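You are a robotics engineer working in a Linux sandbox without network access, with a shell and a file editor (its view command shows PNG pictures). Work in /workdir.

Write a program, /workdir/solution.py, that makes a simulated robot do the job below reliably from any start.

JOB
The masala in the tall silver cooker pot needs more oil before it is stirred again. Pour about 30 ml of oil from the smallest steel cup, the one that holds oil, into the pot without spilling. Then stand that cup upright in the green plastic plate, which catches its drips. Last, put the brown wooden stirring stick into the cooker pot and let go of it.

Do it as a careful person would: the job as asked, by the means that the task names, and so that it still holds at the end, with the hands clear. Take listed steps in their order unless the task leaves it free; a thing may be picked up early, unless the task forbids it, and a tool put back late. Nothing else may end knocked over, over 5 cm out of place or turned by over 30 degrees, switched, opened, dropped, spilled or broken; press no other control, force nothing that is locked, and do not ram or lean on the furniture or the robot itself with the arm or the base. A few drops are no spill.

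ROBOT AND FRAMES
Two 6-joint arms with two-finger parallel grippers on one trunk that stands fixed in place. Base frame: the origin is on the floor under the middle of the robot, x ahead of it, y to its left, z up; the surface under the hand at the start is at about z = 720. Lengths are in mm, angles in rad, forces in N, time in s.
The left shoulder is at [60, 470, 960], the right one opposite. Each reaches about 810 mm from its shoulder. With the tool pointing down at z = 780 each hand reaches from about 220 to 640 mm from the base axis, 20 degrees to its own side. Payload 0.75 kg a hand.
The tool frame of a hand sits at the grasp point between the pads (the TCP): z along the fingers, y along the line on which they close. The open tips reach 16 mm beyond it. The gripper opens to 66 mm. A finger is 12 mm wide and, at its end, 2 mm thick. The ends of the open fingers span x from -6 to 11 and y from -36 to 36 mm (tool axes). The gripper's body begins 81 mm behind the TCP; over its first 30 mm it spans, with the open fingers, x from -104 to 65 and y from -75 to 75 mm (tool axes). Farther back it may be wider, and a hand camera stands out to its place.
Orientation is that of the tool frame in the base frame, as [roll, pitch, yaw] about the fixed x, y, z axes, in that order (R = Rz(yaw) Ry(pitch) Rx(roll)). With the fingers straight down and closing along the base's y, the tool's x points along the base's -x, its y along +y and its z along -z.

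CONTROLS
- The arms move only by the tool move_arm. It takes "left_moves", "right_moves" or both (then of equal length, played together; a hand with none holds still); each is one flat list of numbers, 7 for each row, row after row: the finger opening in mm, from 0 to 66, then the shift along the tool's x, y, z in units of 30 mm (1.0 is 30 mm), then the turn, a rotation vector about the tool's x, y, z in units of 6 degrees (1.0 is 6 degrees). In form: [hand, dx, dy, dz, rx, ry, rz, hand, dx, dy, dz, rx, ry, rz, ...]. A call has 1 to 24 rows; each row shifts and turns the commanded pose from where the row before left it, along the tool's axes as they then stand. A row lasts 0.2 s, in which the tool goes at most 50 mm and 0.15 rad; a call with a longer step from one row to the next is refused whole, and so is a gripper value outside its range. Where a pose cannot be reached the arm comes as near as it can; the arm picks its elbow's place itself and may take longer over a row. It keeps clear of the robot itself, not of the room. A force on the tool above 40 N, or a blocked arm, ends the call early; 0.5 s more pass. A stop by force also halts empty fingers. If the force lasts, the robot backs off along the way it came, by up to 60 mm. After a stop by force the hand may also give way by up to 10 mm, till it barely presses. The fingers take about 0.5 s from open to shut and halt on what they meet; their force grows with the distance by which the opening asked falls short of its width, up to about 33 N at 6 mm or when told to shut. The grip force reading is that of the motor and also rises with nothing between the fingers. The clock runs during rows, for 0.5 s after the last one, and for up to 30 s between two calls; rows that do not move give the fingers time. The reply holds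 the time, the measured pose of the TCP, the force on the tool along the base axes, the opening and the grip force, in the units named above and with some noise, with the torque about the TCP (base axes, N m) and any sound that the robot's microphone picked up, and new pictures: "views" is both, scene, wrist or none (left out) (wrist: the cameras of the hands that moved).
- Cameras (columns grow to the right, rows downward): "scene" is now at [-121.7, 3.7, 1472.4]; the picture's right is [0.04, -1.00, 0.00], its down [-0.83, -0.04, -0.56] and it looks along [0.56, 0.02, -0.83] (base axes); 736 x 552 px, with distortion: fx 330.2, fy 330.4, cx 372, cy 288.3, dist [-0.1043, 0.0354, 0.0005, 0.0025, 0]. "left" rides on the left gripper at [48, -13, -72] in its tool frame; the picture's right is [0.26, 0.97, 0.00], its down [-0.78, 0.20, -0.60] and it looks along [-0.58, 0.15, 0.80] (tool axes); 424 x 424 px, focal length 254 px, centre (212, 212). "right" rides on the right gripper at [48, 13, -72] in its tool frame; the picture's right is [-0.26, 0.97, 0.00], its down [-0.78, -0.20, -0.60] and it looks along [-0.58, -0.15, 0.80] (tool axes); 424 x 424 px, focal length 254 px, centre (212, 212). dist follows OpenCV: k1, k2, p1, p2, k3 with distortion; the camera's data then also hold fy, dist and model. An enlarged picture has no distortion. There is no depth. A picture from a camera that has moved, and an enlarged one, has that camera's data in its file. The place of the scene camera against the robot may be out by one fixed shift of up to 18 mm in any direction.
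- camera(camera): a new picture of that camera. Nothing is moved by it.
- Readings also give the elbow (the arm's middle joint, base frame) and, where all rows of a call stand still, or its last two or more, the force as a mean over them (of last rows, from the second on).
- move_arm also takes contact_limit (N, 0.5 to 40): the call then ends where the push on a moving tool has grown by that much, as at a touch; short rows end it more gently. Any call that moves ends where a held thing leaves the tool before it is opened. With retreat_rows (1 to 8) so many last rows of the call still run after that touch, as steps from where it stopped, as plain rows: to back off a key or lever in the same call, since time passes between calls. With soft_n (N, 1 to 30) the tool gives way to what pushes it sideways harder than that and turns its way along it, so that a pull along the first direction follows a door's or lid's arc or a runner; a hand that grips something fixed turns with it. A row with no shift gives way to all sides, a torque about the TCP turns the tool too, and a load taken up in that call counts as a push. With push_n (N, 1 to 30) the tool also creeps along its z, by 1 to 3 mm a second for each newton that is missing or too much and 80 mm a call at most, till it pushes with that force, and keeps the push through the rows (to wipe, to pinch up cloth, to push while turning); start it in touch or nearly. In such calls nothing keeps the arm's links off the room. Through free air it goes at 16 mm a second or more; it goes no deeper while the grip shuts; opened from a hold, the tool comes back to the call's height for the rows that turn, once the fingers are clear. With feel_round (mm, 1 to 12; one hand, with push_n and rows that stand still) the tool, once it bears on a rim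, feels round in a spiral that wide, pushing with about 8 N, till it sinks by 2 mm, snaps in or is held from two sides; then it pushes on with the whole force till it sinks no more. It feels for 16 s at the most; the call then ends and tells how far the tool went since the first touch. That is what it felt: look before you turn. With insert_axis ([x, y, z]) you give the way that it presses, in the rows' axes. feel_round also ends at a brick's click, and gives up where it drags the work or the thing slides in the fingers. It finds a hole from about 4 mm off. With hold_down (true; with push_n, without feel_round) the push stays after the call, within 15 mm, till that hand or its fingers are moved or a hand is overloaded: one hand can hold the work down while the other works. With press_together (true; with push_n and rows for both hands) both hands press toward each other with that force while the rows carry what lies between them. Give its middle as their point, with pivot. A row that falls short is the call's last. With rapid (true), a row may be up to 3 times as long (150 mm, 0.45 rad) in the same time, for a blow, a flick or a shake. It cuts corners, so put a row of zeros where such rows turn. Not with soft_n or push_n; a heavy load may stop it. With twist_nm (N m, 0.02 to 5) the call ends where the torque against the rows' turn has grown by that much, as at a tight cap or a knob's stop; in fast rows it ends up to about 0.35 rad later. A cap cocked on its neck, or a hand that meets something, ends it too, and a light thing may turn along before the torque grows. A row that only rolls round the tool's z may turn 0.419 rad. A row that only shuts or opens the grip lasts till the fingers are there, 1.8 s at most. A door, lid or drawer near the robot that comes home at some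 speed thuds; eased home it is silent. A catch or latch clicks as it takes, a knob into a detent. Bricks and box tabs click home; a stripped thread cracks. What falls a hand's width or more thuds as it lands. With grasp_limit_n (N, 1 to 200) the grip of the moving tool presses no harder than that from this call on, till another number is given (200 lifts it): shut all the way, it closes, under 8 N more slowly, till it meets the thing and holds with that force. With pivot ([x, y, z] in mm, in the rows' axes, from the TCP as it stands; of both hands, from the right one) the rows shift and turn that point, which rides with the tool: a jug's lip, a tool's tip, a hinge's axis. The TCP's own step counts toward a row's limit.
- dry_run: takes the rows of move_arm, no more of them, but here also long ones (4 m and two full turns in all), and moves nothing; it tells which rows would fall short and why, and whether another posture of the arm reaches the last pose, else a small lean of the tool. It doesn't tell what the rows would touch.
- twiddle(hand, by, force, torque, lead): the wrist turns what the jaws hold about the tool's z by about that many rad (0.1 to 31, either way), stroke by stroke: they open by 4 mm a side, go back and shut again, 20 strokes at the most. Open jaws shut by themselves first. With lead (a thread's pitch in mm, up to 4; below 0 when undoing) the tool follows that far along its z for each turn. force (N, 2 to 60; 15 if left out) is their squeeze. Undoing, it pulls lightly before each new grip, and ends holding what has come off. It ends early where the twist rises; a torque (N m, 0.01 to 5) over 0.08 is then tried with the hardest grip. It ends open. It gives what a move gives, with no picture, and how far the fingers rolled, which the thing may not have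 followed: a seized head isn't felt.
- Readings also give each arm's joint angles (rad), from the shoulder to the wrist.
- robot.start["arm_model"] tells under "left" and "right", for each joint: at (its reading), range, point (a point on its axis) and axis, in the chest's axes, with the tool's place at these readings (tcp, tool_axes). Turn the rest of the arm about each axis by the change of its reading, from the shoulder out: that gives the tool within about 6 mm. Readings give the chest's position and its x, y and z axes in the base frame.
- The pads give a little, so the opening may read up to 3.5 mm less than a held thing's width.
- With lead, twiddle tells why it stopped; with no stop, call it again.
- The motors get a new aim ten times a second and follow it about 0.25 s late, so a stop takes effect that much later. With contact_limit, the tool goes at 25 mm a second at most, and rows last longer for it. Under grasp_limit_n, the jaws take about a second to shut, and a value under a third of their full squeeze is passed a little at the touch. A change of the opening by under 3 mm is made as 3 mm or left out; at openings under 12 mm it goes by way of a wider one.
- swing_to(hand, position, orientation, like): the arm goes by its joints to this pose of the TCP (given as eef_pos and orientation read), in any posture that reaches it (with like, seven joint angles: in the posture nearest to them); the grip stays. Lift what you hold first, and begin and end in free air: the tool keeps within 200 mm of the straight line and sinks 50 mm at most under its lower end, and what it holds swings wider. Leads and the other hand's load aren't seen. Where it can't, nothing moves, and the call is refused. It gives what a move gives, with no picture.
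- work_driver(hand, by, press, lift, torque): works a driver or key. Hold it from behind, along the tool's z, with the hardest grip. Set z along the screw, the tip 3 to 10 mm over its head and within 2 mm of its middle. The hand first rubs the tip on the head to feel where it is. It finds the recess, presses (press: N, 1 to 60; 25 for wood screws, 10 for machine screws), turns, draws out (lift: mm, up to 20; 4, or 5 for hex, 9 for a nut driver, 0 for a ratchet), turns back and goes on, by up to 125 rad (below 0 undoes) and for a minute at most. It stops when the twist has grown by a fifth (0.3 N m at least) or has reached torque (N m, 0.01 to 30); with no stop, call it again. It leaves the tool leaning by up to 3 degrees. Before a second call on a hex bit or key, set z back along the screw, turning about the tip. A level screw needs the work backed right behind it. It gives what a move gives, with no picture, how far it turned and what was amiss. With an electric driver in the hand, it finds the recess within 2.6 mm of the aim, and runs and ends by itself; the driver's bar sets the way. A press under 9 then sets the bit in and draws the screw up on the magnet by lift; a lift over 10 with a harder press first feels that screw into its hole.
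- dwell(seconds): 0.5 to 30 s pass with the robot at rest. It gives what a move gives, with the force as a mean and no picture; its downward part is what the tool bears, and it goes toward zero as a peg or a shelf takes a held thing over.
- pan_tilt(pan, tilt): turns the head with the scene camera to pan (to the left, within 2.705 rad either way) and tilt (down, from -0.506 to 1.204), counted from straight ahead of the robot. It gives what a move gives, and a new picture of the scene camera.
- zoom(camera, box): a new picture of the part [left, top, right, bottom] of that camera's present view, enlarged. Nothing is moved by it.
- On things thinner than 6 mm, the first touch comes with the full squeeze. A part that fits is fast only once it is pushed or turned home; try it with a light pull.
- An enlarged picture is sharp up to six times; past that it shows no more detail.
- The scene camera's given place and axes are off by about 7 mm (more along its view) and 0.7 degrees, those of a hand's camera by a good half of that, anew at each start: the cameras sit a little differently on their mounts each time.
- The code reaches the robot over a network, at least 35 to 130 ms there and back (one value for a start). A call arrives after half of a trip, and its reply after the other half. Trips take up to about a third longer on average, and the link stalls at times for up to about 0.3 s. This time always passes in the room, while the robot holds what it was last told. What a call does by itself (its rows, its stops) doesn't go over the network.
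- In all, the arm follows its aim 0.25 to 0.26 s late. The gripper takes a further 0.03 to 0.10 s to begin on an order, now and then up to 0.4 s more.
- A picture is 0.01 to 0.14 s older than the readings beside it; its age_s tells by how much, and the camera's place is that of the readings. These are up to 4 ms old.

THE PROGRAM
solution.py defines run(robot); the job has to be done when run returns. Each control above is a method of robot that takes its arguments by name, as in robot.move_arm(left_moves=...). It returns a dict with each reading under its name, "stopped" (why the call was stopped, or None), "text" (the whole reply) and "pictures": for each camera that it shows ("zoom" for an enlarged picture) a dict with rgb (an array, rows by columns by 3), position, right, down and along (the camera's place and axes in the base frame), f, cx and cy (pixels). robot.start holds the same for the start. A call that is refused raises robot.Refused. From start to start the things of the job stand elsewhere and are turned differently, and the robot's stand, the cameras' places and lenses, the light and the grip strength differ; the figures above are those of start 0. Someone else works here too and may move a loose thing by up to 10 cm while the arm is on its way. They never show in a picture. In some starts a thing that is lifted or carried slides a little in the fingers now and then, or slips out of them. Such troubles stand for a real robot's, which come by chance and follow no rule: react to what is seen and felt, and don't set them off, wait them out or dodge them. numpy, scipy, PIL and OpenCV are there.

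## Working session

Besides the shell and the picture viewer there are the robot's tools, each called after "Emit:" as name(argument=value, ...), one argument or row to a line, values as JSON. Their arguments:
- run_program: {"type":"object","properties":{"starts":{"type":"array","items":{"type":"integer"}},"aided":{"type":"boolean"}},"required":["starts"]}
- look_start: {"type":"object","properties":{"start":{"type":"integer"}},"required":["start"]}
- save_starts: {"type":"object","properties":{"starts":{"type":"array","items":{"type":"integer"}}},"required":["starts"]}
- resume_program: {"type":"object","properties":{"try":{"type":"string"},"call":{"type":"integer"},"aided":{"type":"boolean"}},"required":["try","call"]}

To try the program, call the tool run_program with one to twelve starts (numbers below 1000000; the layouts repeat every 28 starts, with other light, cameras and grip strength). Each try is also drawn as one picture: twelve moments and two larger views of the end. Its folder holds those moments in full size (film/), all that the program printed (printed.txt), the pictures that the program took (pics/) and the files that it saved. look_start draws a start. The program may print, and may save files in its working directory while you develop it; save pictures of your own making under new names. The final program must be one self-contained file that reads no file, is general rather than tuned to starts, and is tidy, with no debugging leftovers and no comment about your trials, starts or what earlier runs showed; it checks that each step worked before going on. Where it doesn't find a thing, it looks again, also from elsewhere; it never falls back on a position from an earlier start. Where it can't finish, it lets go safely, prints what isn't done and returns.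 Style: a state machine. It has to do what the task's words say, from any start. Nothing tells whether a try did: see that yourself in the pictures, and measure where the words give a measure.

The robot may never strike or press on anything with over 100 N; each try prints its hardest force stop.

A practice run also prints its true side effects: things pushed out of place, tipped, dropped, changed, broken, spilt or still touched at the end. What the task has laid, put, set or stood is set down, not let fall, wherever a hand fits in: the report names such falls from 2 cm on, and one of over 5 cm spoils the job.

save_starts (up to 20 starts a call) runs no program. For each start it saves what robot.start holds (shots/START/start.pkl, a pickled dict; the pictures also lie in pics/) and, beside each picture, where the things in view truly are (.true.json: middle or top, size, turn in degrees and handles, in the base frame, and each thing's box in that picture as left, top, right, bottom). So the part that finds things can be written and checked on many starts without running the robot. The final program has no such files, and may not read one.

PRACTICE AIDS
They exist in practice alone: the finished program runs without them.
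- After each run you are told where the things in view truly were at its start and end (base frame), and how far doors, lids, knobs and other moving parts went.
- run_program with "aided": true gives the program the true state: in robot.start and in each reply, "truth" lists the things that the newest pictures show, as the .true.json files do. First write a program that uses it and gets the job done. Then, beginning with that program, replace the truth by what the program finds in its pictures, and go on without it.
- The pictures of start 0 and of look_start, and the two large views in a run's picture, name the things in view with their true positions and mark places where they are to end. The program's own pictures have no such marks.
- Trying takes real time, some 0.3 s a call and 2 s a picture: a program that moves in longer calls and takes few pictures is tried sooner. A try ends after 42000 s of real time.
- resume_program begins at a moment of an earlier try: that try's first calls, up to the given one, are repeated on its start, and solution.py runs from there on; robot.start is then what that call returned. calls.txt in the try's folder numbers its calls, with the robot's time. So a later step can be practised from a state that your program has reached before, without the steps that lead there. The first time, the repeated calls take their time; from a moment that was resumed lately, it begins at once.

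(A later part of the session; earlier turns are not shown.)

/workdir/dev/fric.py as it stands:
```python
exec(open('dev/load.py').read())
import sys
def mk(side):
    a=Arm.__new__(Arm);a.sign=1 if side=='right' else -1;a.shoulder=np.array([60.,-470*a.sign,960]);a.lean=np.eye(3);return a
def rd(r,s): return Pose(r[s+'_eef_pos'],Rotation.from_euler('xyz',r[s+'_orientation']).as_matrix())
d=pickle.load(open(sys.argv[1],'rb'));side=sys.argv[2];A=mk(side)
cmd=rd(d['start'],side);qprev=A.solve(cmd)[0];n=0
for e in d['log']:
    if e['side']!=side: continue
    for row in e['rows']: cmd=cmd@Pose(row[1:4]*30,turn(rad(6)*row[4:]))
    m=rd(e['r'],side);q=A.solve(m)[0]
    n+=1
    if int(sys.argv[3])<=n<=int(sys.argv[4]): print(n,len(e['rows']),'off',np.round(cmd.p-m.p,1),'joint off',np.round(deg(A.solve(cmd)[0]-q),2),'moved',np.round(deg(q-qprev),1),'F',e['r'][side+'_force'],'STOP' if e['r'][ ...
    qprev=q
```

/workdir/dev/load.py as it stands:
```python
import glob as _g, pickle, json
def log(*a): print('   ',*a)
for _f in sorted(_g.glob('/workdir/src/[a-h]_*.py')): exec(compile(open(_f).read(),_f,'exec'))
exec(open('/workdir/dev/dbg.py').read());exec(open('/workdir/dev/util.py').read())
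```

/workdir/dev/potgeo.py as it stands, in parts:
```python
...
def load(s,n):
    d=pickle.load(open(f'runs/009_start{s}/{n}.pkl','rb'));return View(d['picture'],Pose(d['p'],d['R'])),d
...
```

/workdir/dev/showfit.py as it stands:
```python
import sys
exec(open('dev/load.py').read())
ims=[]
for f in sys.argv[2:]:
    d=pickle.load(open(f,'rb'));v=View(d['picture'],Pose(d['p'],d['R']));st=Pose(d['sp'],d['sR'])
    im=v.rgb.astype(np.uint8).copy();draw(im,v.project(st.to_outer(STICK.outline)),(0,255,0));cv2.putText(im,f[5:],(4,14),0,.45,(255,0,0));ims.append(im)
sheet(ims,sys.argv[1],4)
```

View /workdir/start0/pics/000_scene.png

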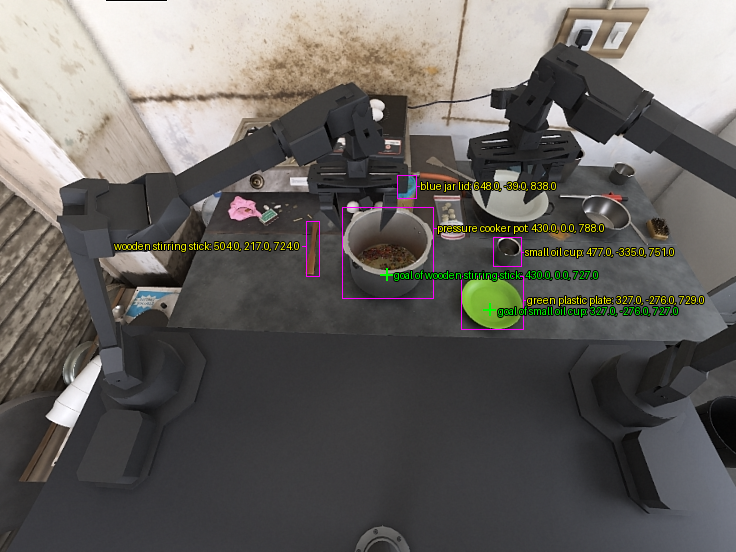

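View /workdir/runs/011_start20/film.png

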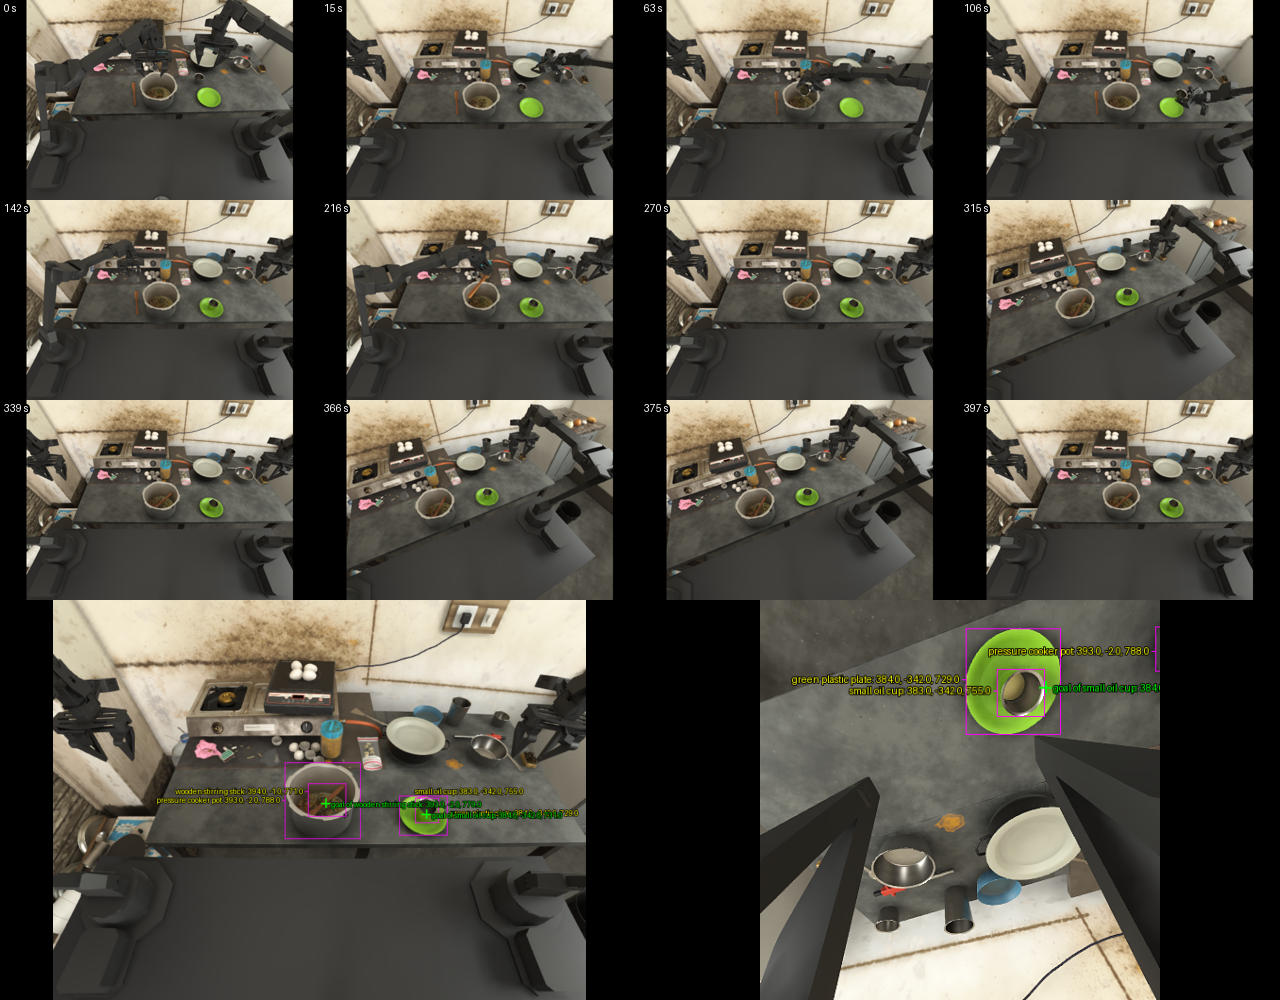

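```bash
cd /workdir && python3 dev/fric.py runs/011_start22/moves.pkl right 1 70; cat dev/dbg.py dev/util.py
```

```text
1 14 off [-2.   1.1  3.4] joint off [ 1.12 -1.1   0.27 -1.1  -0.33  1.14] moved [-63.3 -48.3  58.2   1.2  -9.5 -63.3] F [11.4, 0.8, 7.9] 
2 1 off [-1.4  1.7  4. ] joint off [ 1.35 -0.99  0.05 -1.21 -0.24  1.25] moved [-0.2 -0.1  0.2  0.1 -0.1 -0.1] F [9.6, 0.3, 5.1] 
3 20 off [-0.3  0.3 -7.3] joint off [ 0.51  0.69  0.14 -1.27 -0.89  1.43] moved [ 27.6  26.7   5.9  44.  -58.3 107.5] F [2.0, -0.4, 5.8] 
4 4 off [-0.4 -3.1 -9. ] joint off [ 0.05  0.78  0.38 -0.71 -0.9   0.27] moved [  0.4   5.8   3.   10.3  -5.1 -10.4] F [1.1, -0.7, 5.9] 
5 8 off [ 3.3 -2.8 -4.4] joint off [-0.1   0.6  -0.39 -0.89 -0.9   0.66] moved [ -2.6  12.6  -1.   16.2  -2.1 -20.5] F [-10.3, -5.2, 6.2] 
6 1 off [ 1.9 -1.  -2.5] joint off [ 0.21  0.28 -0.27 -1.04 -0.97  0.66] moved [ 0.   0.  -0.6 -0.4 -0.1  1.1] F [-9.6, -5.4, 3.0] 
7 4 off [ 2.3 -0.8 -5.2] joint off [ 0.06  0.83 -0.6  -0.66 -0.65  0.16] moved [ 0.7  4.2 -0.8  8.8 -1.2 -9.3] F [-10.1, -6.7, 6.5] 
8 1 off [ 0.4 -0.5 -4.1] joint off [ 0.12  0.54 -0.34 -0.86 -0.46  0.57] moved [ 0.1  0.7 -0.3  0.5 -0.  -0.6] F [-10.8, -5.9, 5.7] 
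9 1 off [-0.8 -2.2 -3.2] joint off [-0.04  0.21  0.05 -0.97 -0.35  0.77] moved [ 0.2  0.  -0.1 -0.1  0.1  0.2] F [-2.1, -2.0, 3.3] 
10 1 off [ 0.2 -3.6 -1.3] joint off [-0.23 -0.11  0.32 -0.33 -0.44 -0.17] moved [ 0.  -0.   0.1 -0.8  0.2  1.1] F [-0.2, 0.9, -1.4] 
11 1 off [ 0.2 -3.8  0.4] joint off [-0.15 -0.46  0.6   0.11 -0.74 -0.57] moved [-0.3  0.  -0.   0.2  0.2 -0.5] F [4.6, 2.7, -2.9] 
12 1 off [ 0.7 -2.3  3.1] joint off [-0.04 -0.74  0.38 -0.63 -0.62  0.07] moved [-0.  -0.1  0.5  1.2 -0.4 -1.1] F [10.6, 2.5, -5.0] 
13 1 off [ 5.1 -0.6  8.5] joint off [-0.1  -1.06 -0.19 -0.72 -0.55  0.2 ] moved [ 0.   0.1 -0.2 -1.2  0.2  1. ] F [-1.8, -0.7, -4.8] 
14 1 off [ 6.8  1.4 12.3] joint off [ 0.11 -1.43 -0.35 -0.5  -0.79  0.16] moved [ 0.  -0.  -0.1  0.2  0.1 -0.1] F [-0.2, -1.2, -7.9] 
15 1 off [ 6.9  1.1 13. ] joint off [ 0.1  -1.54 -0.34 -0.66 -0.85  0.17] moved [ 0.2 -0.3 -0.2  0.4 -0.2 -0. ] F [-0.3, -1.8, -8.9] 
16 1 off [ 8.4 -0.9 13.2] joint off [-0.21 -1.54 -0.27 -0.26 -0.83 -0.1 ] moved [ 0.  -0.  -0.3 -0.6  0.   0.2] F [-1.3, -0.7, -9.1] 
17 5 off [ 2.7 -2.  -5.9] joint off [ 0.07  0.77 -0.36  0.24 -1.15 -0.55] moved [ 1.1  3.9 -3.9  5.4 -0.9 -4.5] F [-9.7, -5.9, 7.9] 
18 4 off [ 0.6 -3.6 -6.6] joint off [-0.19  0.74 -0.27 -1.01 -0.55  0.57] moved [ 0.8  2.3  0.1  1.9 -1.1 -1.5] F [-4.8, -3.6, 5.5] 
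19 1 off [-1.3 -4.9 -6.8] joint off [-0.41  0.65 -0.15 -2.29 -0.04  1.66] moved [0.  0.  0.  0.  0.1 0. ] F [1.4, 1.1, 3.8] 
20 1 off [ 0.4 -4.9 -5. ] joint off [-0.47  0.49  0.02 -0.7  -0.14  0.18] moved [-0.2  0.1 -0.1 -2.8  0.6  2.5] F [-2.0, 1.0, 3.5] 
21 1 off [ 0.3 -6.5 -4.8] joint off [-0.57  0.31  0.07 -1.75 -0.28  1.15] moved [ 0.   0.   0.1  2.6  0.  -2.4] F [3.3, 2.4, 3.4] 
22 1 off [ 1.6 -5.3 -2.8] joint off [-0.5   0.17  0.06 -0.88 -0.36  0.32] moved [-0.2 -0.   0.1 -2.  -0.1  1.8] F [0.0, 1.9, 0.0] 
23 3 off [ 4.  -3.2 -1.5] joint off [-0.37  0.29 -0.57 -1.47 -0.37  0.8 ] moved [-0.3  0.1 -0.8 -0.5  0.1  0.7] F [-10.5, -4.4, 3.3] 
24 1 off [ 2.6 -1.6 -2.9] joint off [-0.08  0.45 -0.41 -0.43 -0.57 -0.04] moved [ 0.1 -0.1 -0.6 -1.4  0.1  1.1] F [-9.3, -5.0, 3.9] 
25 1 off [ 1.3 -1.9 -4.6] joint off [-0.05  0.58 -0.12  0.55 -0.62 -0.97] moved [ 0.3  0.  -0.1  0.1 -0.1  0.1] F [-7.0, -4.7, 6.9] 
26 1 off [-0.7 -4.4 -7.3] joint off [-0.18  0.65  0.18 -0.15 -0.66 -0.17] moved [ 0.2  0.1 -0.   1.7 -0.  -1.7] F [-0.7, -2.3, 6.1] 
27 1 off [-1.7 -6.5 -8.2] joint off [-0.3   0.56  0.32 -1.26 -0.72  0.84] moved [-0.   0.1  0.2  0.4  0.  -0.2] F [1.0, 0.0, 4.7] 
28 1 off [-1.7 -6.8 -7.5] joint off [-0.35  0.46  0.29 -1.84 -0.64  1.41] moved [-0.1  0.   0.2 -0.5 -0.1  0.5] F [1.5, 1.4, 4.3] 
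29 1 off [ 1.7 -5.3 -3.7] joint off [-0.44  0.3  -0.08 -1.32 -0.45  0.83] moved [-0.2  0.1  0.  -2.  -0.1  1.8] F [-3.5, -0.3, 2.6] 
30 1 off [ 1.9 -2.1 -0.7] joint off [-0.17  0.05 -0.1  -0.36 -0.39 -0.  ] moved [-0.1  0.  -0.   0.1  0.  -0.1] F [-3.3, -1.4, 2.7] 
31 1 off [ 2.2 -1.6  1.4] joint off [-0.18 -0.2  -0.07 -0.41 -0.27 -0.09] moved [ 0.3  0.  -0.   1.  -0.1 -0.7] F [1.5, -0.2, -1.0] 
32 1 off [ 2.6 -1.6  3.2] joint off [-0.18 -0.45 -0.03 -0.58 -0.3   0.06] moved [-0.  -0.  -0.   0.1  0.2 -0.2] F [-0.2, 0.9, -2.0] 
33 1 off [ 3.1 -1.5  5.1] joint off [-0.16 -0.73  0.03 -0.66 -0.4   0.24] moved [-0.   0.  -0.  -0.1  0.1 -0. ] F [1.0, 1.5, -3.9] 
34 1 off [ 4.1 -1.3  7.4] joint off [-0.15 -1.    0.11 -0.23 -0.53 -0.06] moved [ 0.  -0.  -0.  -0.5  0.   0.5] F [4.2, 2.7, -7.3] 
35 4 off [ 1.3 -1.3 -4.9] joint off [ 0.14  0.57 -0.14  0.72 -0.97 -1.01] moved [ 0.9  3.6 -4.2  2.2 -0.4 -1.3] F [-8.8, -6.7, 7.6] 
36 3 off [ 0.2 -3.6 -6.2] joint off [-0.09  0.58 -0.05 -0.43 -0.78 -0.23] moved [ 0.8  1.5 -0.   2.7 -0.9 -2.1] F [-5.8, -4.9, 6.4] 
37 1 off [-0.5 -5.4 -6.7] joint off [-0.26  0.52  0.07 -1.22 -0.64  0.53] moved [-0.   0.   0.  -0.4  0.   0.1] F [-1.0, -1.7, 5.2] 
38 1 off [ 0.1 -6.3 -6. ] joint off [-0.44  0.44  0.18 -0.84 -0.5   0.16] moved [ 0.   0.   0.  -1.2  0.   1.1] F [-4.4, -1.9, 5.2] 
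39 1 off [ 0.7 -4.3 -4. ] joint off [-0.39  0.36  0.16  0.28 -0.21 -0.64] moved [-0.6  0.1 -0.2 -1.1  0.2  0.5] F [-5.1, -0.6, 6.0] 
40 1 off [-1.9 -2.2 -3.9] joint off [-0.03  0.26  0.37  0.45 -0.25 -0.7 ] moved [ 0.  -0.1  0.1  1.5  0.1 -1. ] F [-1.3, -1.2, 4.2] 
41 1 off [-1.8 -4.  -3.5] joint off [-0.23  0.1   0.39 -0.71 -0.17  0.17] moved [ 0.6  0.1  0.2  1.3 -0.1 -0.9] F [3.6, 1.5, 2.2] 
42 1 off [-0.2 -4.9 -2.2] joint off [-0.37 -0.04  0.16 -1.84 -0.26  1.15] moved [-0.1 -0.   0.2 -0.1  0.2 -0.1] F [5.4, 3.0, -0.4] 
43 1 off [ 2.2 -3.7  0.4] joint off [-0.36 -0.18 -0.12 -1.74 -0.29  1.08] moved [-0.1  0.   0.1 -1.2 -0.   1. ] F [-1.9, 0.5, -0.1] 
44 1 off [ 4.9 -2.   3.3] joint off [-0.29 -0.34 -0.34 -0.99 -0.43  0.37] moved [-0.1  0.  -0.1 -0.6  0.1  0.6] F [-4.6, -2.2, 0.8] 
45 1 off [ 6.5 -1.3  5.1] joint off [-0.29 -0.45 -0.33  0.16 -0.51 -0.56] moved [-0.2  0.  -0.6 -1.   0.1  0.6] F [-7.4, -3.4, -0.6] 
46 1 off [ 3.6 -1.   4.6] joint off [-0.1  -0.59  0.04  0.13 -0.55 -0.72] moved [ 0.1 -0.1 -0.   1.6 -0.2 -1. ] F [1.5, -0.3, -1.0] 
47 1 off [ 2.1 -2.2  4.2] joint off [-0.05 -0.79  0.38 -0.2  -0.78 -0.33] moved [ 0.1  0.1  0.   0.3  0.2 -0.5] F [5.8, 0.8, -5.3] 
48 1 off [ 1.8 -3.1  4.7] joint off [-0.09 -0.96  0.57 -0.35 -0.85 -0.04] moved [ 0.1 -0.   0.2 -0.2 -0.2  0.1] F [9.2, 4.3, -4.9] 
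49 6 off [ 2.3 -2.9  4.9] joint off [-0.1  -0.94  0.49 -0.34 -0.86 -0.25] moved [ 0.  -0.   0.1 -0.   0.   0.2] F [8.0, 2.7, -0.9] 
50 6 off [ 4.5 -0.5 14. ] joint off [-0.13 -1.87  0.4  -0.4  -0.42 -0.02] moved [ 0.1 -3.7  1.  -7.9 -0.   8.6] F [11.8, 5.1, -12.6] 
51 12 off [ 4.   0.4 19.9] joint off [ 0.05 -1.91 -0.74 -1.26  0.    1.22] moved [  0.1 -20.8  -3.3 -36.9  12.9  42.2] F [-0.7, 0.5, -10.5] 
52 20 off [-0.2  1.1 -7.2] joint off [ 0.    0.89 -0.4   0.31  0.04 -0.1 ] moved [ 29.8  25.1 -42.2 -18.    3.7  27.8] F [2.0, 2.2, 5.5] 
53 4 off [-0.1 -0.3 -6.6] joint off [ 0.06  0.59 -0.03 -0.27 -0.12  0.38] moved [-0.   2.2  0.6  3.3 -0.2 -1.9] F [3.2, 3.1, 5.9] 
54 20 off [ 3.1  2.7 23. ] joint off [-0.06 -1.67 -0.54 -0.22  0.01  0.29] moved [  0.2   8.5 -15.3  -9.6  12.9 -68.5] F [16.4, 28.5, -2.1] 
55 14 off [ 4.4  0.8 25.9] joint off [-0.17 -2.09 -0.12 -0.35 -0.44  0.46] moved [ -0.8  -6.8  12.1  11.8 -14.2 -30.4] F [16.5, 25.6, -3.9] 
56 24 off [ 2.8  1.1 24.9] joint off [-0.16 -2.08 -0.1   0.06 -0.06  0.53] moved [  1.4  -0.7   0.2  -7.7   4.6 103.2] F [16.3, 24.9, -3.1] 
57 22 off [ 3.7  1.4 25.5] joint off [-0.2  -1.83 -0.6  -0.04  0.08 -0.03] moved [ -1.1   3.   -6.9  -0.    3.5 -85.5] F [18.2, 29.3, -2.7] 
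58 13 off [ 3.6  0.7 24.5] joint off [-0.15 -1.95 -0.19 -0.28 -0.26  0.21] moved [ -0.9  -4.3  12.2  17.2 -14.3 -33.4] F [14.8, 24.6, -4.8] 
59 24 off [ 2.   1.9 23.7] joint off [-0.1  -1.85 -0.35  0.15  0.08  0.46] moved [  2.    2.4  -8.1 -19.7  14.2 115.3] F [16.0, 27.3, -3.5] 
60 2 off [ 1.9  1.1 23.6] joint off [-0.14 -2.13  0.28  0.38 -0.37  0.26] moved [ 0.  -0.8  2.2  2.4 -2.7  4.2] F [16.2, 26.3, -3.5] 
61 22 off [-2.1 -2.6 -8.2] joint off [ 0.28  0.85  0.21 -0.38 -0.75  0.66] moved [-14.5 -30.6  71.4  61.4 -20.2 -79.2] F [2.7, 0.4, 4.9] 
62 4 off [-0.4 -3.5 -7.8] joint off [ 0.05  0.87  0.02 -1.05 -0.76  1.22] moved [ 0.1  2.5  0.2 -2.1 -0.8  1.2] F [-2.2, -2.3, 4.1] 
63 6 off [-1.7 -4.9 -8.3] joint off [-0.27  1.01  0.33  0.51 -0.13 -0.43] moved [ -1.7   8.5   0.6  22.3   3.3 -24.7] F [0.6, 3.2, 5.7] 
64 1 off [-2.4 -3.8 -8. ] joint off [-0.12  1.05  0.23  0.45 -0.04 -0.38] moved [-0.   0.3  0.5  1.   0.4 -0.9] F [1.8, 2.8, 4.9] 
65 6 off [-0.1 -0.2 -5. ] joint off [ 0.03  0.92 -0.24  0.87  0.07 -0.97] moved [ 0.   2.5  0.   3.2  0.6 -3.5] F [-2.8, -2.1, 0.9] STOP
66 6 off [  2.7   1.7 -14.9] joint off [ 0.07  3.11 -1.08  4.15  0.53 -4.9 ] moved [ 0.1  0.6 -0.2  1.1  0.5 -1.2] F [3.5, 3.1, -5.8] STOP
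67 6 off [  5.5   3.5 -24. ] joint off [ 0.13  5.08 -2.03  6.59  0.86 -7.55] moved [-0.   0.6 -0.1  1.   0.3 -1.5] F [0.9, 3.5, -5.3] STOP
68 6 off [  7.3   5.1 -34.7] joint off [ 0.21  7.31 -3.09  8.73  1.37 -9.68] moved [-0.   0.3 -0.1  0.8  0.  -1.1] F [-0.3, 1.3, -2.1] STOP
69 5 off [  6.8   5.  -34.9] joint off [ 0.27  7.3  -3.07  8.58  1.3  -9.25] moved [-0.1  0.  -0.   0.1  0.1 -0.4] F [1.0, 2.3, -0.9] 
70 7 off [  7.7   5.3 -30.8] joint off [  0.14   7.24  -1.87  10.77   0.87 -12.36] moved [ -5.8 -13.1   8.2 -14.8   0.6  11.2] F [8.0, 8.1, -10.7] 

import pickle
np.set_printoptions(precision=2,suppress=True,linewidth=170)
def truth(r,name):
    for t in r['truth']:
        if name in t['name']: return t
def keep(name,view,**extra):
    pickle.dump(dict(picture=view.picture,p=view.pose.p,R=view.pose.R,**extra),open(name+'.pkl','wb'))
def scene_zoom(robot,P,half):
    v=View(robot.start['pictures']['scene']);u=v.project(np.array(P,float))
    return robot.zoom(camera='scene',box=[int(x) for x in (max(0,u[0]-half),max(0,u[1]-half*.75),min(736,u[0]+half),min(552,u[1]+half*.75))])
import json,glob,os
def loadpic(f):
    d=json.load(open(f[:-4]+'.json'))
    d={k:(np.array(v,float) if isinstance(v,list) else v) for k,v in d.items()}
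    d['rgb']=cv2.imread(f)[...,::-1].copy();return d
def draw(im,pix,col,k=1):
    for u in np.reshape(pix,(-1,2)):
        if np.all(abs(u)<5000): cv2.circle(im,(int((u[0]+.5)*k),int((u[1]+.5)*k)),1,col,-1)
def sheet(ims,out,cols=3):
    h=max(i.shape[0] for i in ims);w=max(i.shape[1] for i in ims);rows=(len(ims)+cols-1)//cols
    m=np.zeros((rows*h,min(cols,len(ims))*w,3),np.uint8)
    for k,i in enumerate(ims): m[k//cols*h:k//cols*h+i.shape[0],k%cols*w:k%cols*w+i.shape[1]]=i
    cv2.imwrite(out,m[...,::-1])
```

```bash
cd /workdir && ls runs/011_start4/*.pkl runs/011_start22/*.pkl runs/010_start0/*.pkl | xargs -n1 basename | tr '\n' ' '; python3 dev/showfit.py /tmp/h1.png runs/011_start4/held*.pkl 2>&1 | tail -1; python3 -c "
import cv2;a=cv2.imread('/tmp/h1.png');print(a.shape);cv2.imwrite('/tmp/h1.png',a[:848*1])"; grep -n "held stick\|=====\|touched\|closed" runs/011_start4/printed.txt | sed -n 5,40p
```

```text
held0178.9.pkl held0183.2.pkl held0188.4.pkl held0192.4.pkl held0196.3.pkl held0198.4.pkl held0200.3.pkl lying0162.0.pkl lying0164.9.pkl lying0169.9.pkl lying0176.7.pkl held0239.0.pkl held0243.2.pkl lying0162.9.pkl lying0165.9.pkl lying0188.4.pkl lying0191.9.pkl lying0194.8.pkl lying0201.2.pkl lying0224.2.pkl lying0227.2.pkl lying0230.1.pkl lying0236.7.pkl moves.pkl held0177.8.pkl held0182.0.pkl held0217.1.pkl held0220.5.pkl held0228.3.pkl held0232.2.pkl held0235.5.pkl lying0143.1.pkl lying0145.9.pkl lying0163.1.pkl lying0166.1.pkl lying0168.3.pkl lying0175.5.pkl moves.pkl (848, 1696, 3)
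57:===== PLACE_CUP 96.30
81:===== CHECK_CUP 123.50
86:===== TAKE_STICK 130.90
96:===== RECOVER 145.90
97:===== SURVEY 148.00
100:===== TAKE_STICK 152.70
116:touched; miss [ 3.3  4.1 -3.4] [374.2 530.3 738.3] grip (68, np.float64(0.20943951023931956), np.float64(0.0), 0)
117:closed 16.30
118:held stick 0.66 [65.8  1.3  4.7] pitch in hand -12.08 world [409.8 475.9 720.3] 0.28 16.30 TRUE [400.0, 471.0, 726.0] yaw 118.0 tilt 0 z [720.0, 731.0]
119:held stick 0.69 [65.3  3.2  3.2] pitch in hand -12.34 world [398.1 488.1 815.2] 0.76 16.30 TRUE [387.0, 486.0, 818.0] yaw 119.0 tilt 2 z [811.0, 826.0]
120:===== PLACE_STICK 184.00
126:===== RECOVER 187.80
127:===== SURVEY 191.00
130:===== PLACE_STICK 191.00
136:===== RECOVER 195.10
137:===== SURVEY 198.30
140:===== PLACE_STICK 198.30
146:===== RECOVER 202.40
147:===== SURVEY 205.70
150:===== PLACE_STICK 205.70
156:===== RECOVER 209.80
157:===== SURVEY 213.00
160:===== PLACE_STICK 213.00
165:held stick 0.46 [181.  -30.6 -22.3] pitch in hand -38.71 world [418.2  73.5 914.9] 42.79 15.80 TRUE [361.0, 148.0, 978.0] yaw 128.0 tilt 35 z [917.0, 1039.0]
169:held stick 0.81 [183.8 -66.1  63.4] pitch in hand -73.92 world [423.2 149.2 893.7] 64.95 15.80 TRUE [367.0, 188.0, 1019.0] yaw 122.0 tilt 40 z [956.0, 1081.0]
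171:held stick 0.47 [150.3 -46.5  46.5] pitch in hand -66.52 world [397.1 127.7 912.9] 43.12 15.80 TRUE [369.0, 181.0, 989.0] yaw 64.0 tilt 79 z [901.0, 1076.0]
173:held stick 0.43 [ 93.4 -69.7  80.3] pitch in hand -70.25 world [361.1 129.  834.8] 33.10 15.80 TRUE [365.0, 152.0, 895.0] yaw 77.0 tilt 87 z [807.0, 984.0]
175:held stick 0.31 [ 71.8 -79.9  90.7] pitch in hand -73.25 world [395.  114.2 794.8] 34.48 15.80 TRUE [418.0, 126.0, 851.0] yaw 71.0 tilt 86 z [760.0, 941.0]
178:===== CHECK_STICK 242.10
```

View /tmp/h1.png

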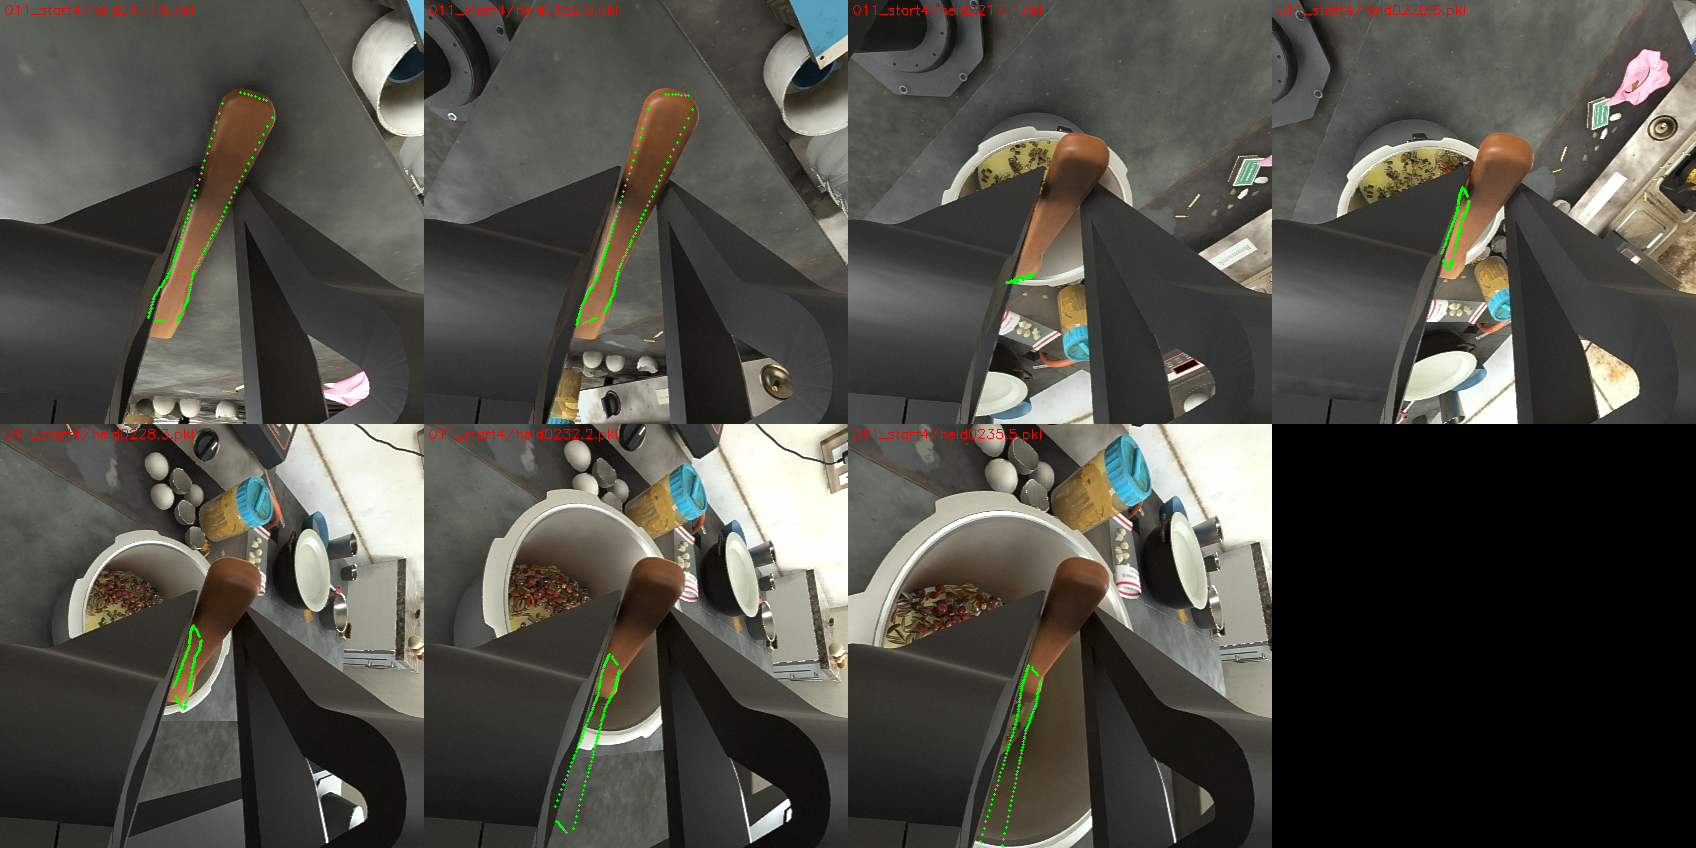

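```bash
cd /workdir && ls runs/011_start4/pics | grep left | grep png | tr '\n' ' '; sed -n 118,166p runs/011_start4/printed.txt | grep -v "recognise"; python3 - <<'E'
import glob,cv2,numpy as np
fs=sorted(glob.glob('runs/011_start4/pics/*left.png'))
ims=[]
for f in fs[-14:-6]:
    a=cv2.imread(f);cv2.putText(a,f[-12:],(4,14),0,.5,(0,0,255));ims.append(cv2.resize(a,(318,318)))
fs=sorted(glob.glob('runs/011_start22/pics/*left.png'))
for f in fs[-10:-6]:
    a=cv2.imread(f);cv2.putText(a,'22 '+f[-12:],(4,14),0,.5,(0,0,255));ims.append(cv2.resize(a,(318,318)))
fs=sorted(glob.glob('runs/011_start20/pics/*left.png'))
for f in fs[12:20:2]:
    a=cv2.imread(f);cv2.putText(a,'20 '+f[-12:],(4,14),0,.5,(0,0,255));ims.append(cv2.resize(a,(318,318)))
cv2.imwrite('/tmp/h2.png',np.vstack([np.hstack(ims[i:i+4]) for i in range(0,16,4)]))
E
```

```text
000_left.png 116_left.png 121_left.png 124_left.png 135_left.png 140_left.png 143_left.png 146_left.png 153_left.png 155_left.png 159_left.png 163_left.png 169_left.png 175_left.png 181_left.png 187_left.png 191_left.png 195_left.png 198_left.png 201_left.png 209_left.png held stick 0.66 [65.8  1.3  4.7] pitch in hand -12.08 world [409.8 475.9 720.3] 0.28 16.30 TRUE [400.0, 471.0, 726.0] yaw 118.0 tilt 0 z [720.0, 731.0]
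held stick 0.69 [65.3  3.2  3.2] pitch in hand -12.34 world [398.1 488.1 815.2] 0.76 16.30 TRUE [387.0, 486.0, 818.0] yaw 119.0 tilt 2 z [811.0, 826.0]
===== PLACE_STICK 184.00
locate cooker pot [414.8 114.  720. ] TRUE [423.0, 109.0, 788.0] yaw -98.0 tilt 0 z [720.0, 855.0]
PLACE_STICK: the pot is not under the hand
===== RECOVER 187.80
===== SURVEY 191.00
locate cooker pot [414.8 114.  720. ] TRUE [423.0, 109.0, 788.0] yaw -98.0 tilt 0 z [720.0, 855.0]
===== PLACE_STICK 191.00
locate cooker pot [414.8 114.  720. ] TRUE [423.0, 109.0, 788.0] yaw -98.0 tilt 0 z [720.0, 855.0]
PLACE_STICK: the pot is not under the hand
===== RECOVER 195.10
===== SURVEY 198.30
locate cooker pot [414.8 114.  720. ] TRUE [423.0, 109.0, 788.0] yaw -98.0 tilt 0 z [720.0, 855.0]
===== PLACE_STICK 198.30
locate cooker pot [414.8 114.  720. ] TRUE [423.0, 109.0, 788.0] yaw -98.0 tilt 0 z [720.0, 855.0]
PLACE_STICK: the pot is not under the hand
===== RECOVER 202.40
===== SURVEY 205.70
locate cooker pot [414.8 114.  720. ] TRUE [423.0, 109.0, 788.0] yaw -98.0 tilt 0 z [720.0, 855.0]
===== PLACE_STICK 205.70
locate cooker pot [414.8 114.  720. ] TRUE [423.0, 109.0, 788.0] yaw -98.0 tilt 0 z [720.0, 855.0]
PLACE_STICK: the pot is not under the hand
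===== RECOVER 209.80
===== SURVEY 213.00
locate cooker pot [414.8 114.  720. ] TRUE [423.0, 109.0, 788.0] yaw -98.0 tilt 0 z [720.0, 855.0]
===== PLACE_STICK 213.00
locate cooker pot [414.8 114.  720. ] TRUE [423.0, 109.0, 788.0] yaw -98.0 tilt 0 z [720.0, 855.0]
pot [414.9 109.8 723.5] [0.26 0.29 0.34 0.14] lean [ 2.5 -3.1  0. ] TRUE [423.0, 109.0, 788.0] yaw -98.0 tilt 0 z [720.0, 855.0]
held stick 0.46 [181.  -30.6 -22.3] pitch in hand -38.71 world [418.2  73.5 914.9] 42.79 15.80 TRUE [361.0, 148.0, 978.0] yaw 128.0 tilt 35 z [917.0, 1039.0]
plan lay the stick into the pot ease 1.00 cost 0.00
```

View /tmp/h2.png

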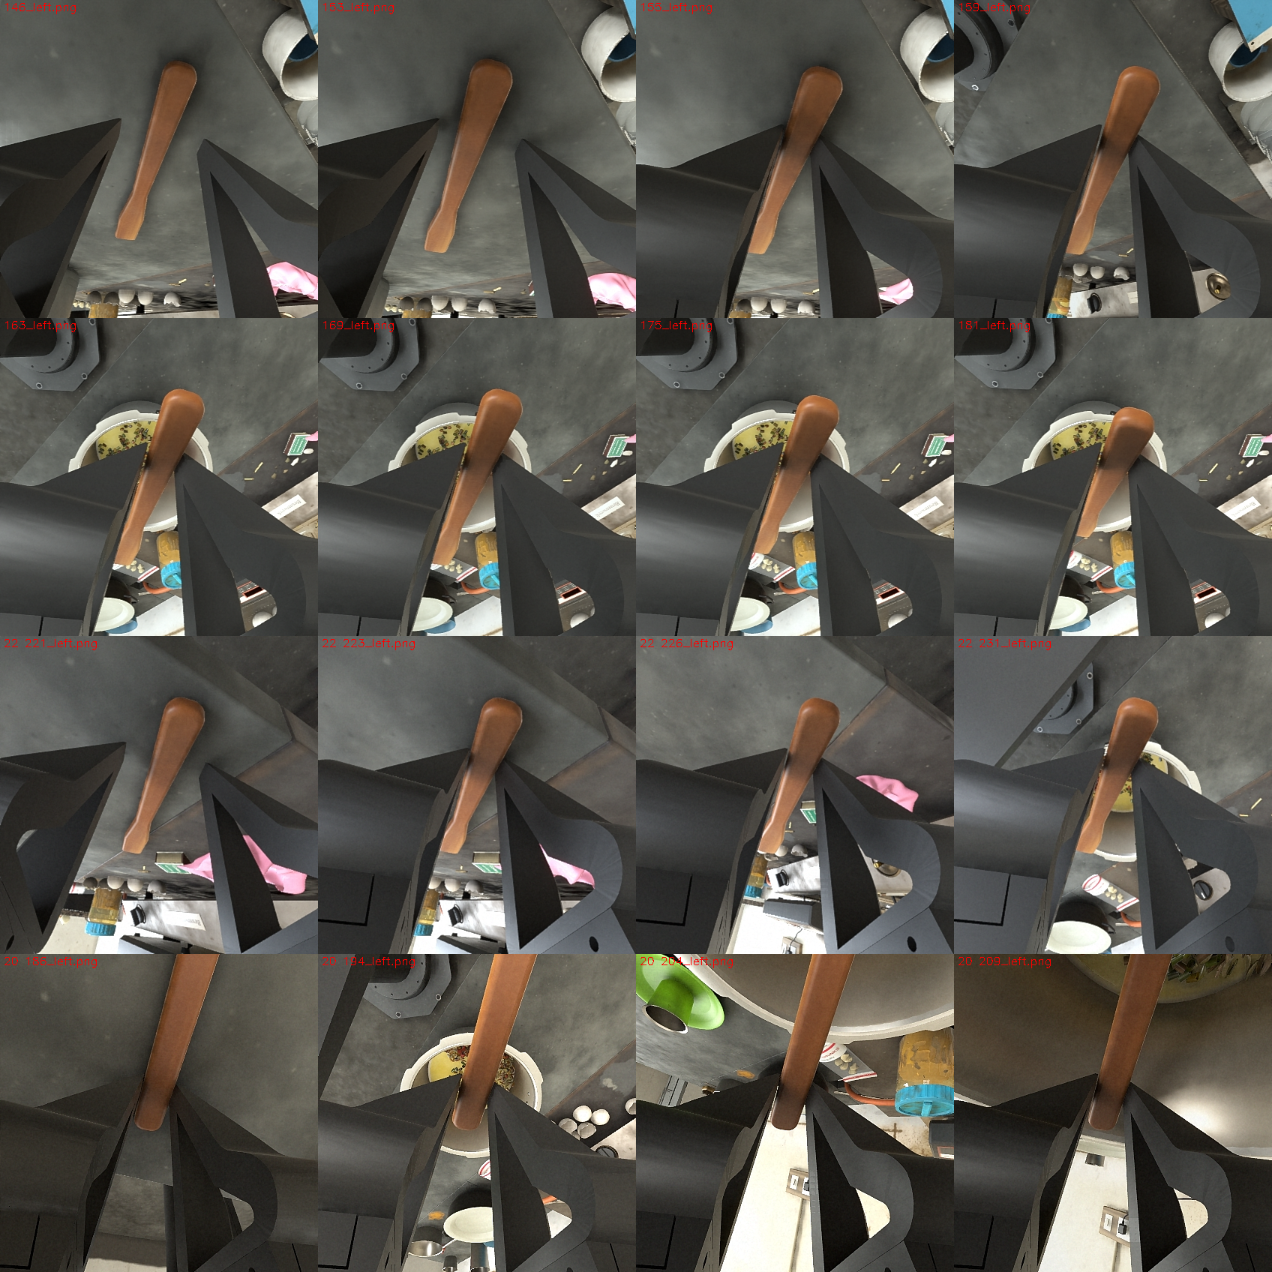

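```bash
cd /workdir && for r in 010_start0 011_start4 011_start22; do echo $r; grep -h "^touch\|STOPPED\|set down" runs/$r/printed.txt | sed 's/stopped in row \([0-9]*\).*got/row \1/' | head -14; done; ls shots | head -40 | tr '\n' ' '; python3 -c "
import json;d=json.load(open('shots/0/pics/000_scene.true.json'));print(d)" 2>/dev/null | head -c 1800; ls runs/009_start1 | tr '\n' ' '
```

```text
010_start0
touch [ 333.  -293.3  761.3] 13.60 [-1.0, 0.1, 6.9]
touch [ 333.1 -295.1  748.5] 12.80 [-6.4, -0.3, 8.7]
STOPPED row 5 [2.9, 0.9, -6.8] [ 337.9 -293.1  745.3]
touch [ 337.9 -293.1  745.3] 3.20 [2.9, 0.9, -6.8]
STOPPED row 4 [-2.0, 1.7, 0.8] [ 338.2 -293.8  745.5]
touch [ 338.2 -293.8  745.5] -0.20 [-2.0, 1.7, 0.8]
set down [ 342.9 -285.5  721.7] 0.80 TRUE [326.0, -271.0, 755.0] yaw -156.0 tilt 0 z [724.0, 787.0]
STOPPED row 6 [7.5, -3.4, -1.1] [575.2 221.4 736.9]
touch [575.2 221.4 736.9] 12.30 [7.5, -3.4, -1.1]
STOPPED row 2 [-10.9, 4.4, 0.7] [574.5 221.5 738. ]
touch [574.5 221.5 738. ] -1.10 [-10.9, 4.4, 0.7]
touched; miss [ 2.4 -2.7 -4.9] [574.1 221.6 737.8] grip (68, np.float64(-0.10471975511965978), np.float64(0.0), 1)
011_start4
touch [ 386.7 -314.7  759.5] 11.50 [-4.3, -2.7, 9.6]
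touch [ 385.  -312.1  747. ] 12.50 [-5.0, -0.6, 9.6]
STOPPED row 6 [2.6, -1.1, -5.9] [ 389.1 -310.1  743.7]
touch [ 389.1 -310.1  743.7] 3.30 [2.6, -1.1, -5.9]
STOPPED row 5 [1.8, -2.1, -2.6] [ 389.3 -310.   743.8]
touch [ 389.3 -310.   743.8] -0.10 [1.8, -2.1, -2.6]
set down [ 391.  -304.3  723. ] 1.05 TRUE [380.0, -317.0, 756.0] yaw 5.0 tilt 1 z [724.0, 788.0]
touch [375.6 531.  741.6] 10.00 [0.5, 0.5, 6.5]
STOPPED row 5 [-6.3, -3.0, 0.5] [374.  530.4 738.2]
touch [374.  530.4 738.2] 3.40 [-6.3, -3.0, 0.5]
STOPPED row 4 [-5.9, -2.0, 2.2] [373.3 530.6 738.2]
touch [373.3 530.6 738.2] 0.00 [-5.9, -2.0, 2.2]
touched; miss [ 3.3  4.1 -3.4] [374.2 530.3 738.3] grip (68, np.float64(0.20943951023931956), np.float64(0.0), 0)
011_start22
STOPPED row 6 [-2.8, -2.1, 0.9] [ 291.5 -130.5  760.9]
touch [ 291.5 -130.5  760.9] 15.00 [-2.8, -2.1, 0.9]
STOPPED row 4 [3.5, 3.1, -5.8] [ 291.2 -128.7  758.8]
touch [ 291.2 -128.7  758.8] 2.10 [3.5, 3.1, -5.8]
STOPPED row 5 [0.9, 3.5, -5.3] [ 291.2 -128.5  755.9]
touch [ 291.2 -128.5  755.9] 2.90 [0.9, 3.5, -5.3]
STOPPED row 5 [-0.3, 1.3, -2.1] [ 292.4 -128.3  754.7]
touch [ 292.4 -128.3  754.7] 1.20 [-0.3, 1.3, -2.1]
set down [ 293.3 -121.   729.5] 0.04 TRUE [294.0, -126.0, 762.0] yaw -165.0 tilt 1 z [730.0, 794.0]
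STOPPED row 6 [-1.9, -0.8, -2.4] [509.4 586.1 737. ]
touch [509.4 586.1 737. ] 7.70 [-1.9, -0.8, -2.4]
STOPPED row 3 [0.7, 0.5, -0.2] [509.5 586.1 737.1]
touch [509.5 586.1 737.1] -0.10 [0.7, 0.5, -0.2]
touched; miss [-1.5 -3.2 -7.7] [507.6 587.4 737.1] grip (68, np.float64(0.3141592653589793), np.float64(0.0), 0)
0 1 10 11 12 13 14 15 16 17 18 19 2 20 21 22 23 24 25 26 27 3 4 5 6 7 8 9 {'time_s': 0.0, 'things': [{'name': 'small oil cup', 'centre': [477.0, -335.0, 751.0], 'size': [66.0, 66.0, 62.0], 'yaw': -169.0, 'tilt': 0, 'foot_top_z': [720.0, 782.0], 'box': [493, 237, 521, 266]}, {'name': 'pressure cooker pot', 'centre': [430.0, 0.0, 788.0], 'size': [220.0, 220.0, 135.0], 'yaw': -90.0, 'tilt': 0, 'foot_top_z': [720.0, 855.0], 'box': [342, 207, 433, 298]}, {'name': 'green plastic plate', 'centre': [327.0, -276.0, 729.0], 'size': [160.0, 160.0, 19.0], 'yaw': 90.0, 'tilt': 0, 'foot_top_z': [720.0, 739.0], 'box': [461, 276, 523, 329]}, {'name': 'wooden stirring stick', 'centre': [504.0, 217.0, 724.0], 'size': [200.0, 24.0, 9.0], 'yaw': 2.0, 'tilt': 0, 'foot_top_z': [720.0, 729.0], 'box': [306, 221, 319, 276]}, {'name': 'blue jar lid', 'centre': [648.0, -39.0, 838.0], 'size': [81.0, 81.0, 28.0], 'yaw': -90.0, 'tilt': 0, 'foot_top_z': [824.0, 853.0], 'box': [397, 175, 416, 198]}]}
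calls.txt film film.png pics pot.pkl printed.txt scene.pkl solution.py stick.pkl zl.pkl zr.pkl 
```

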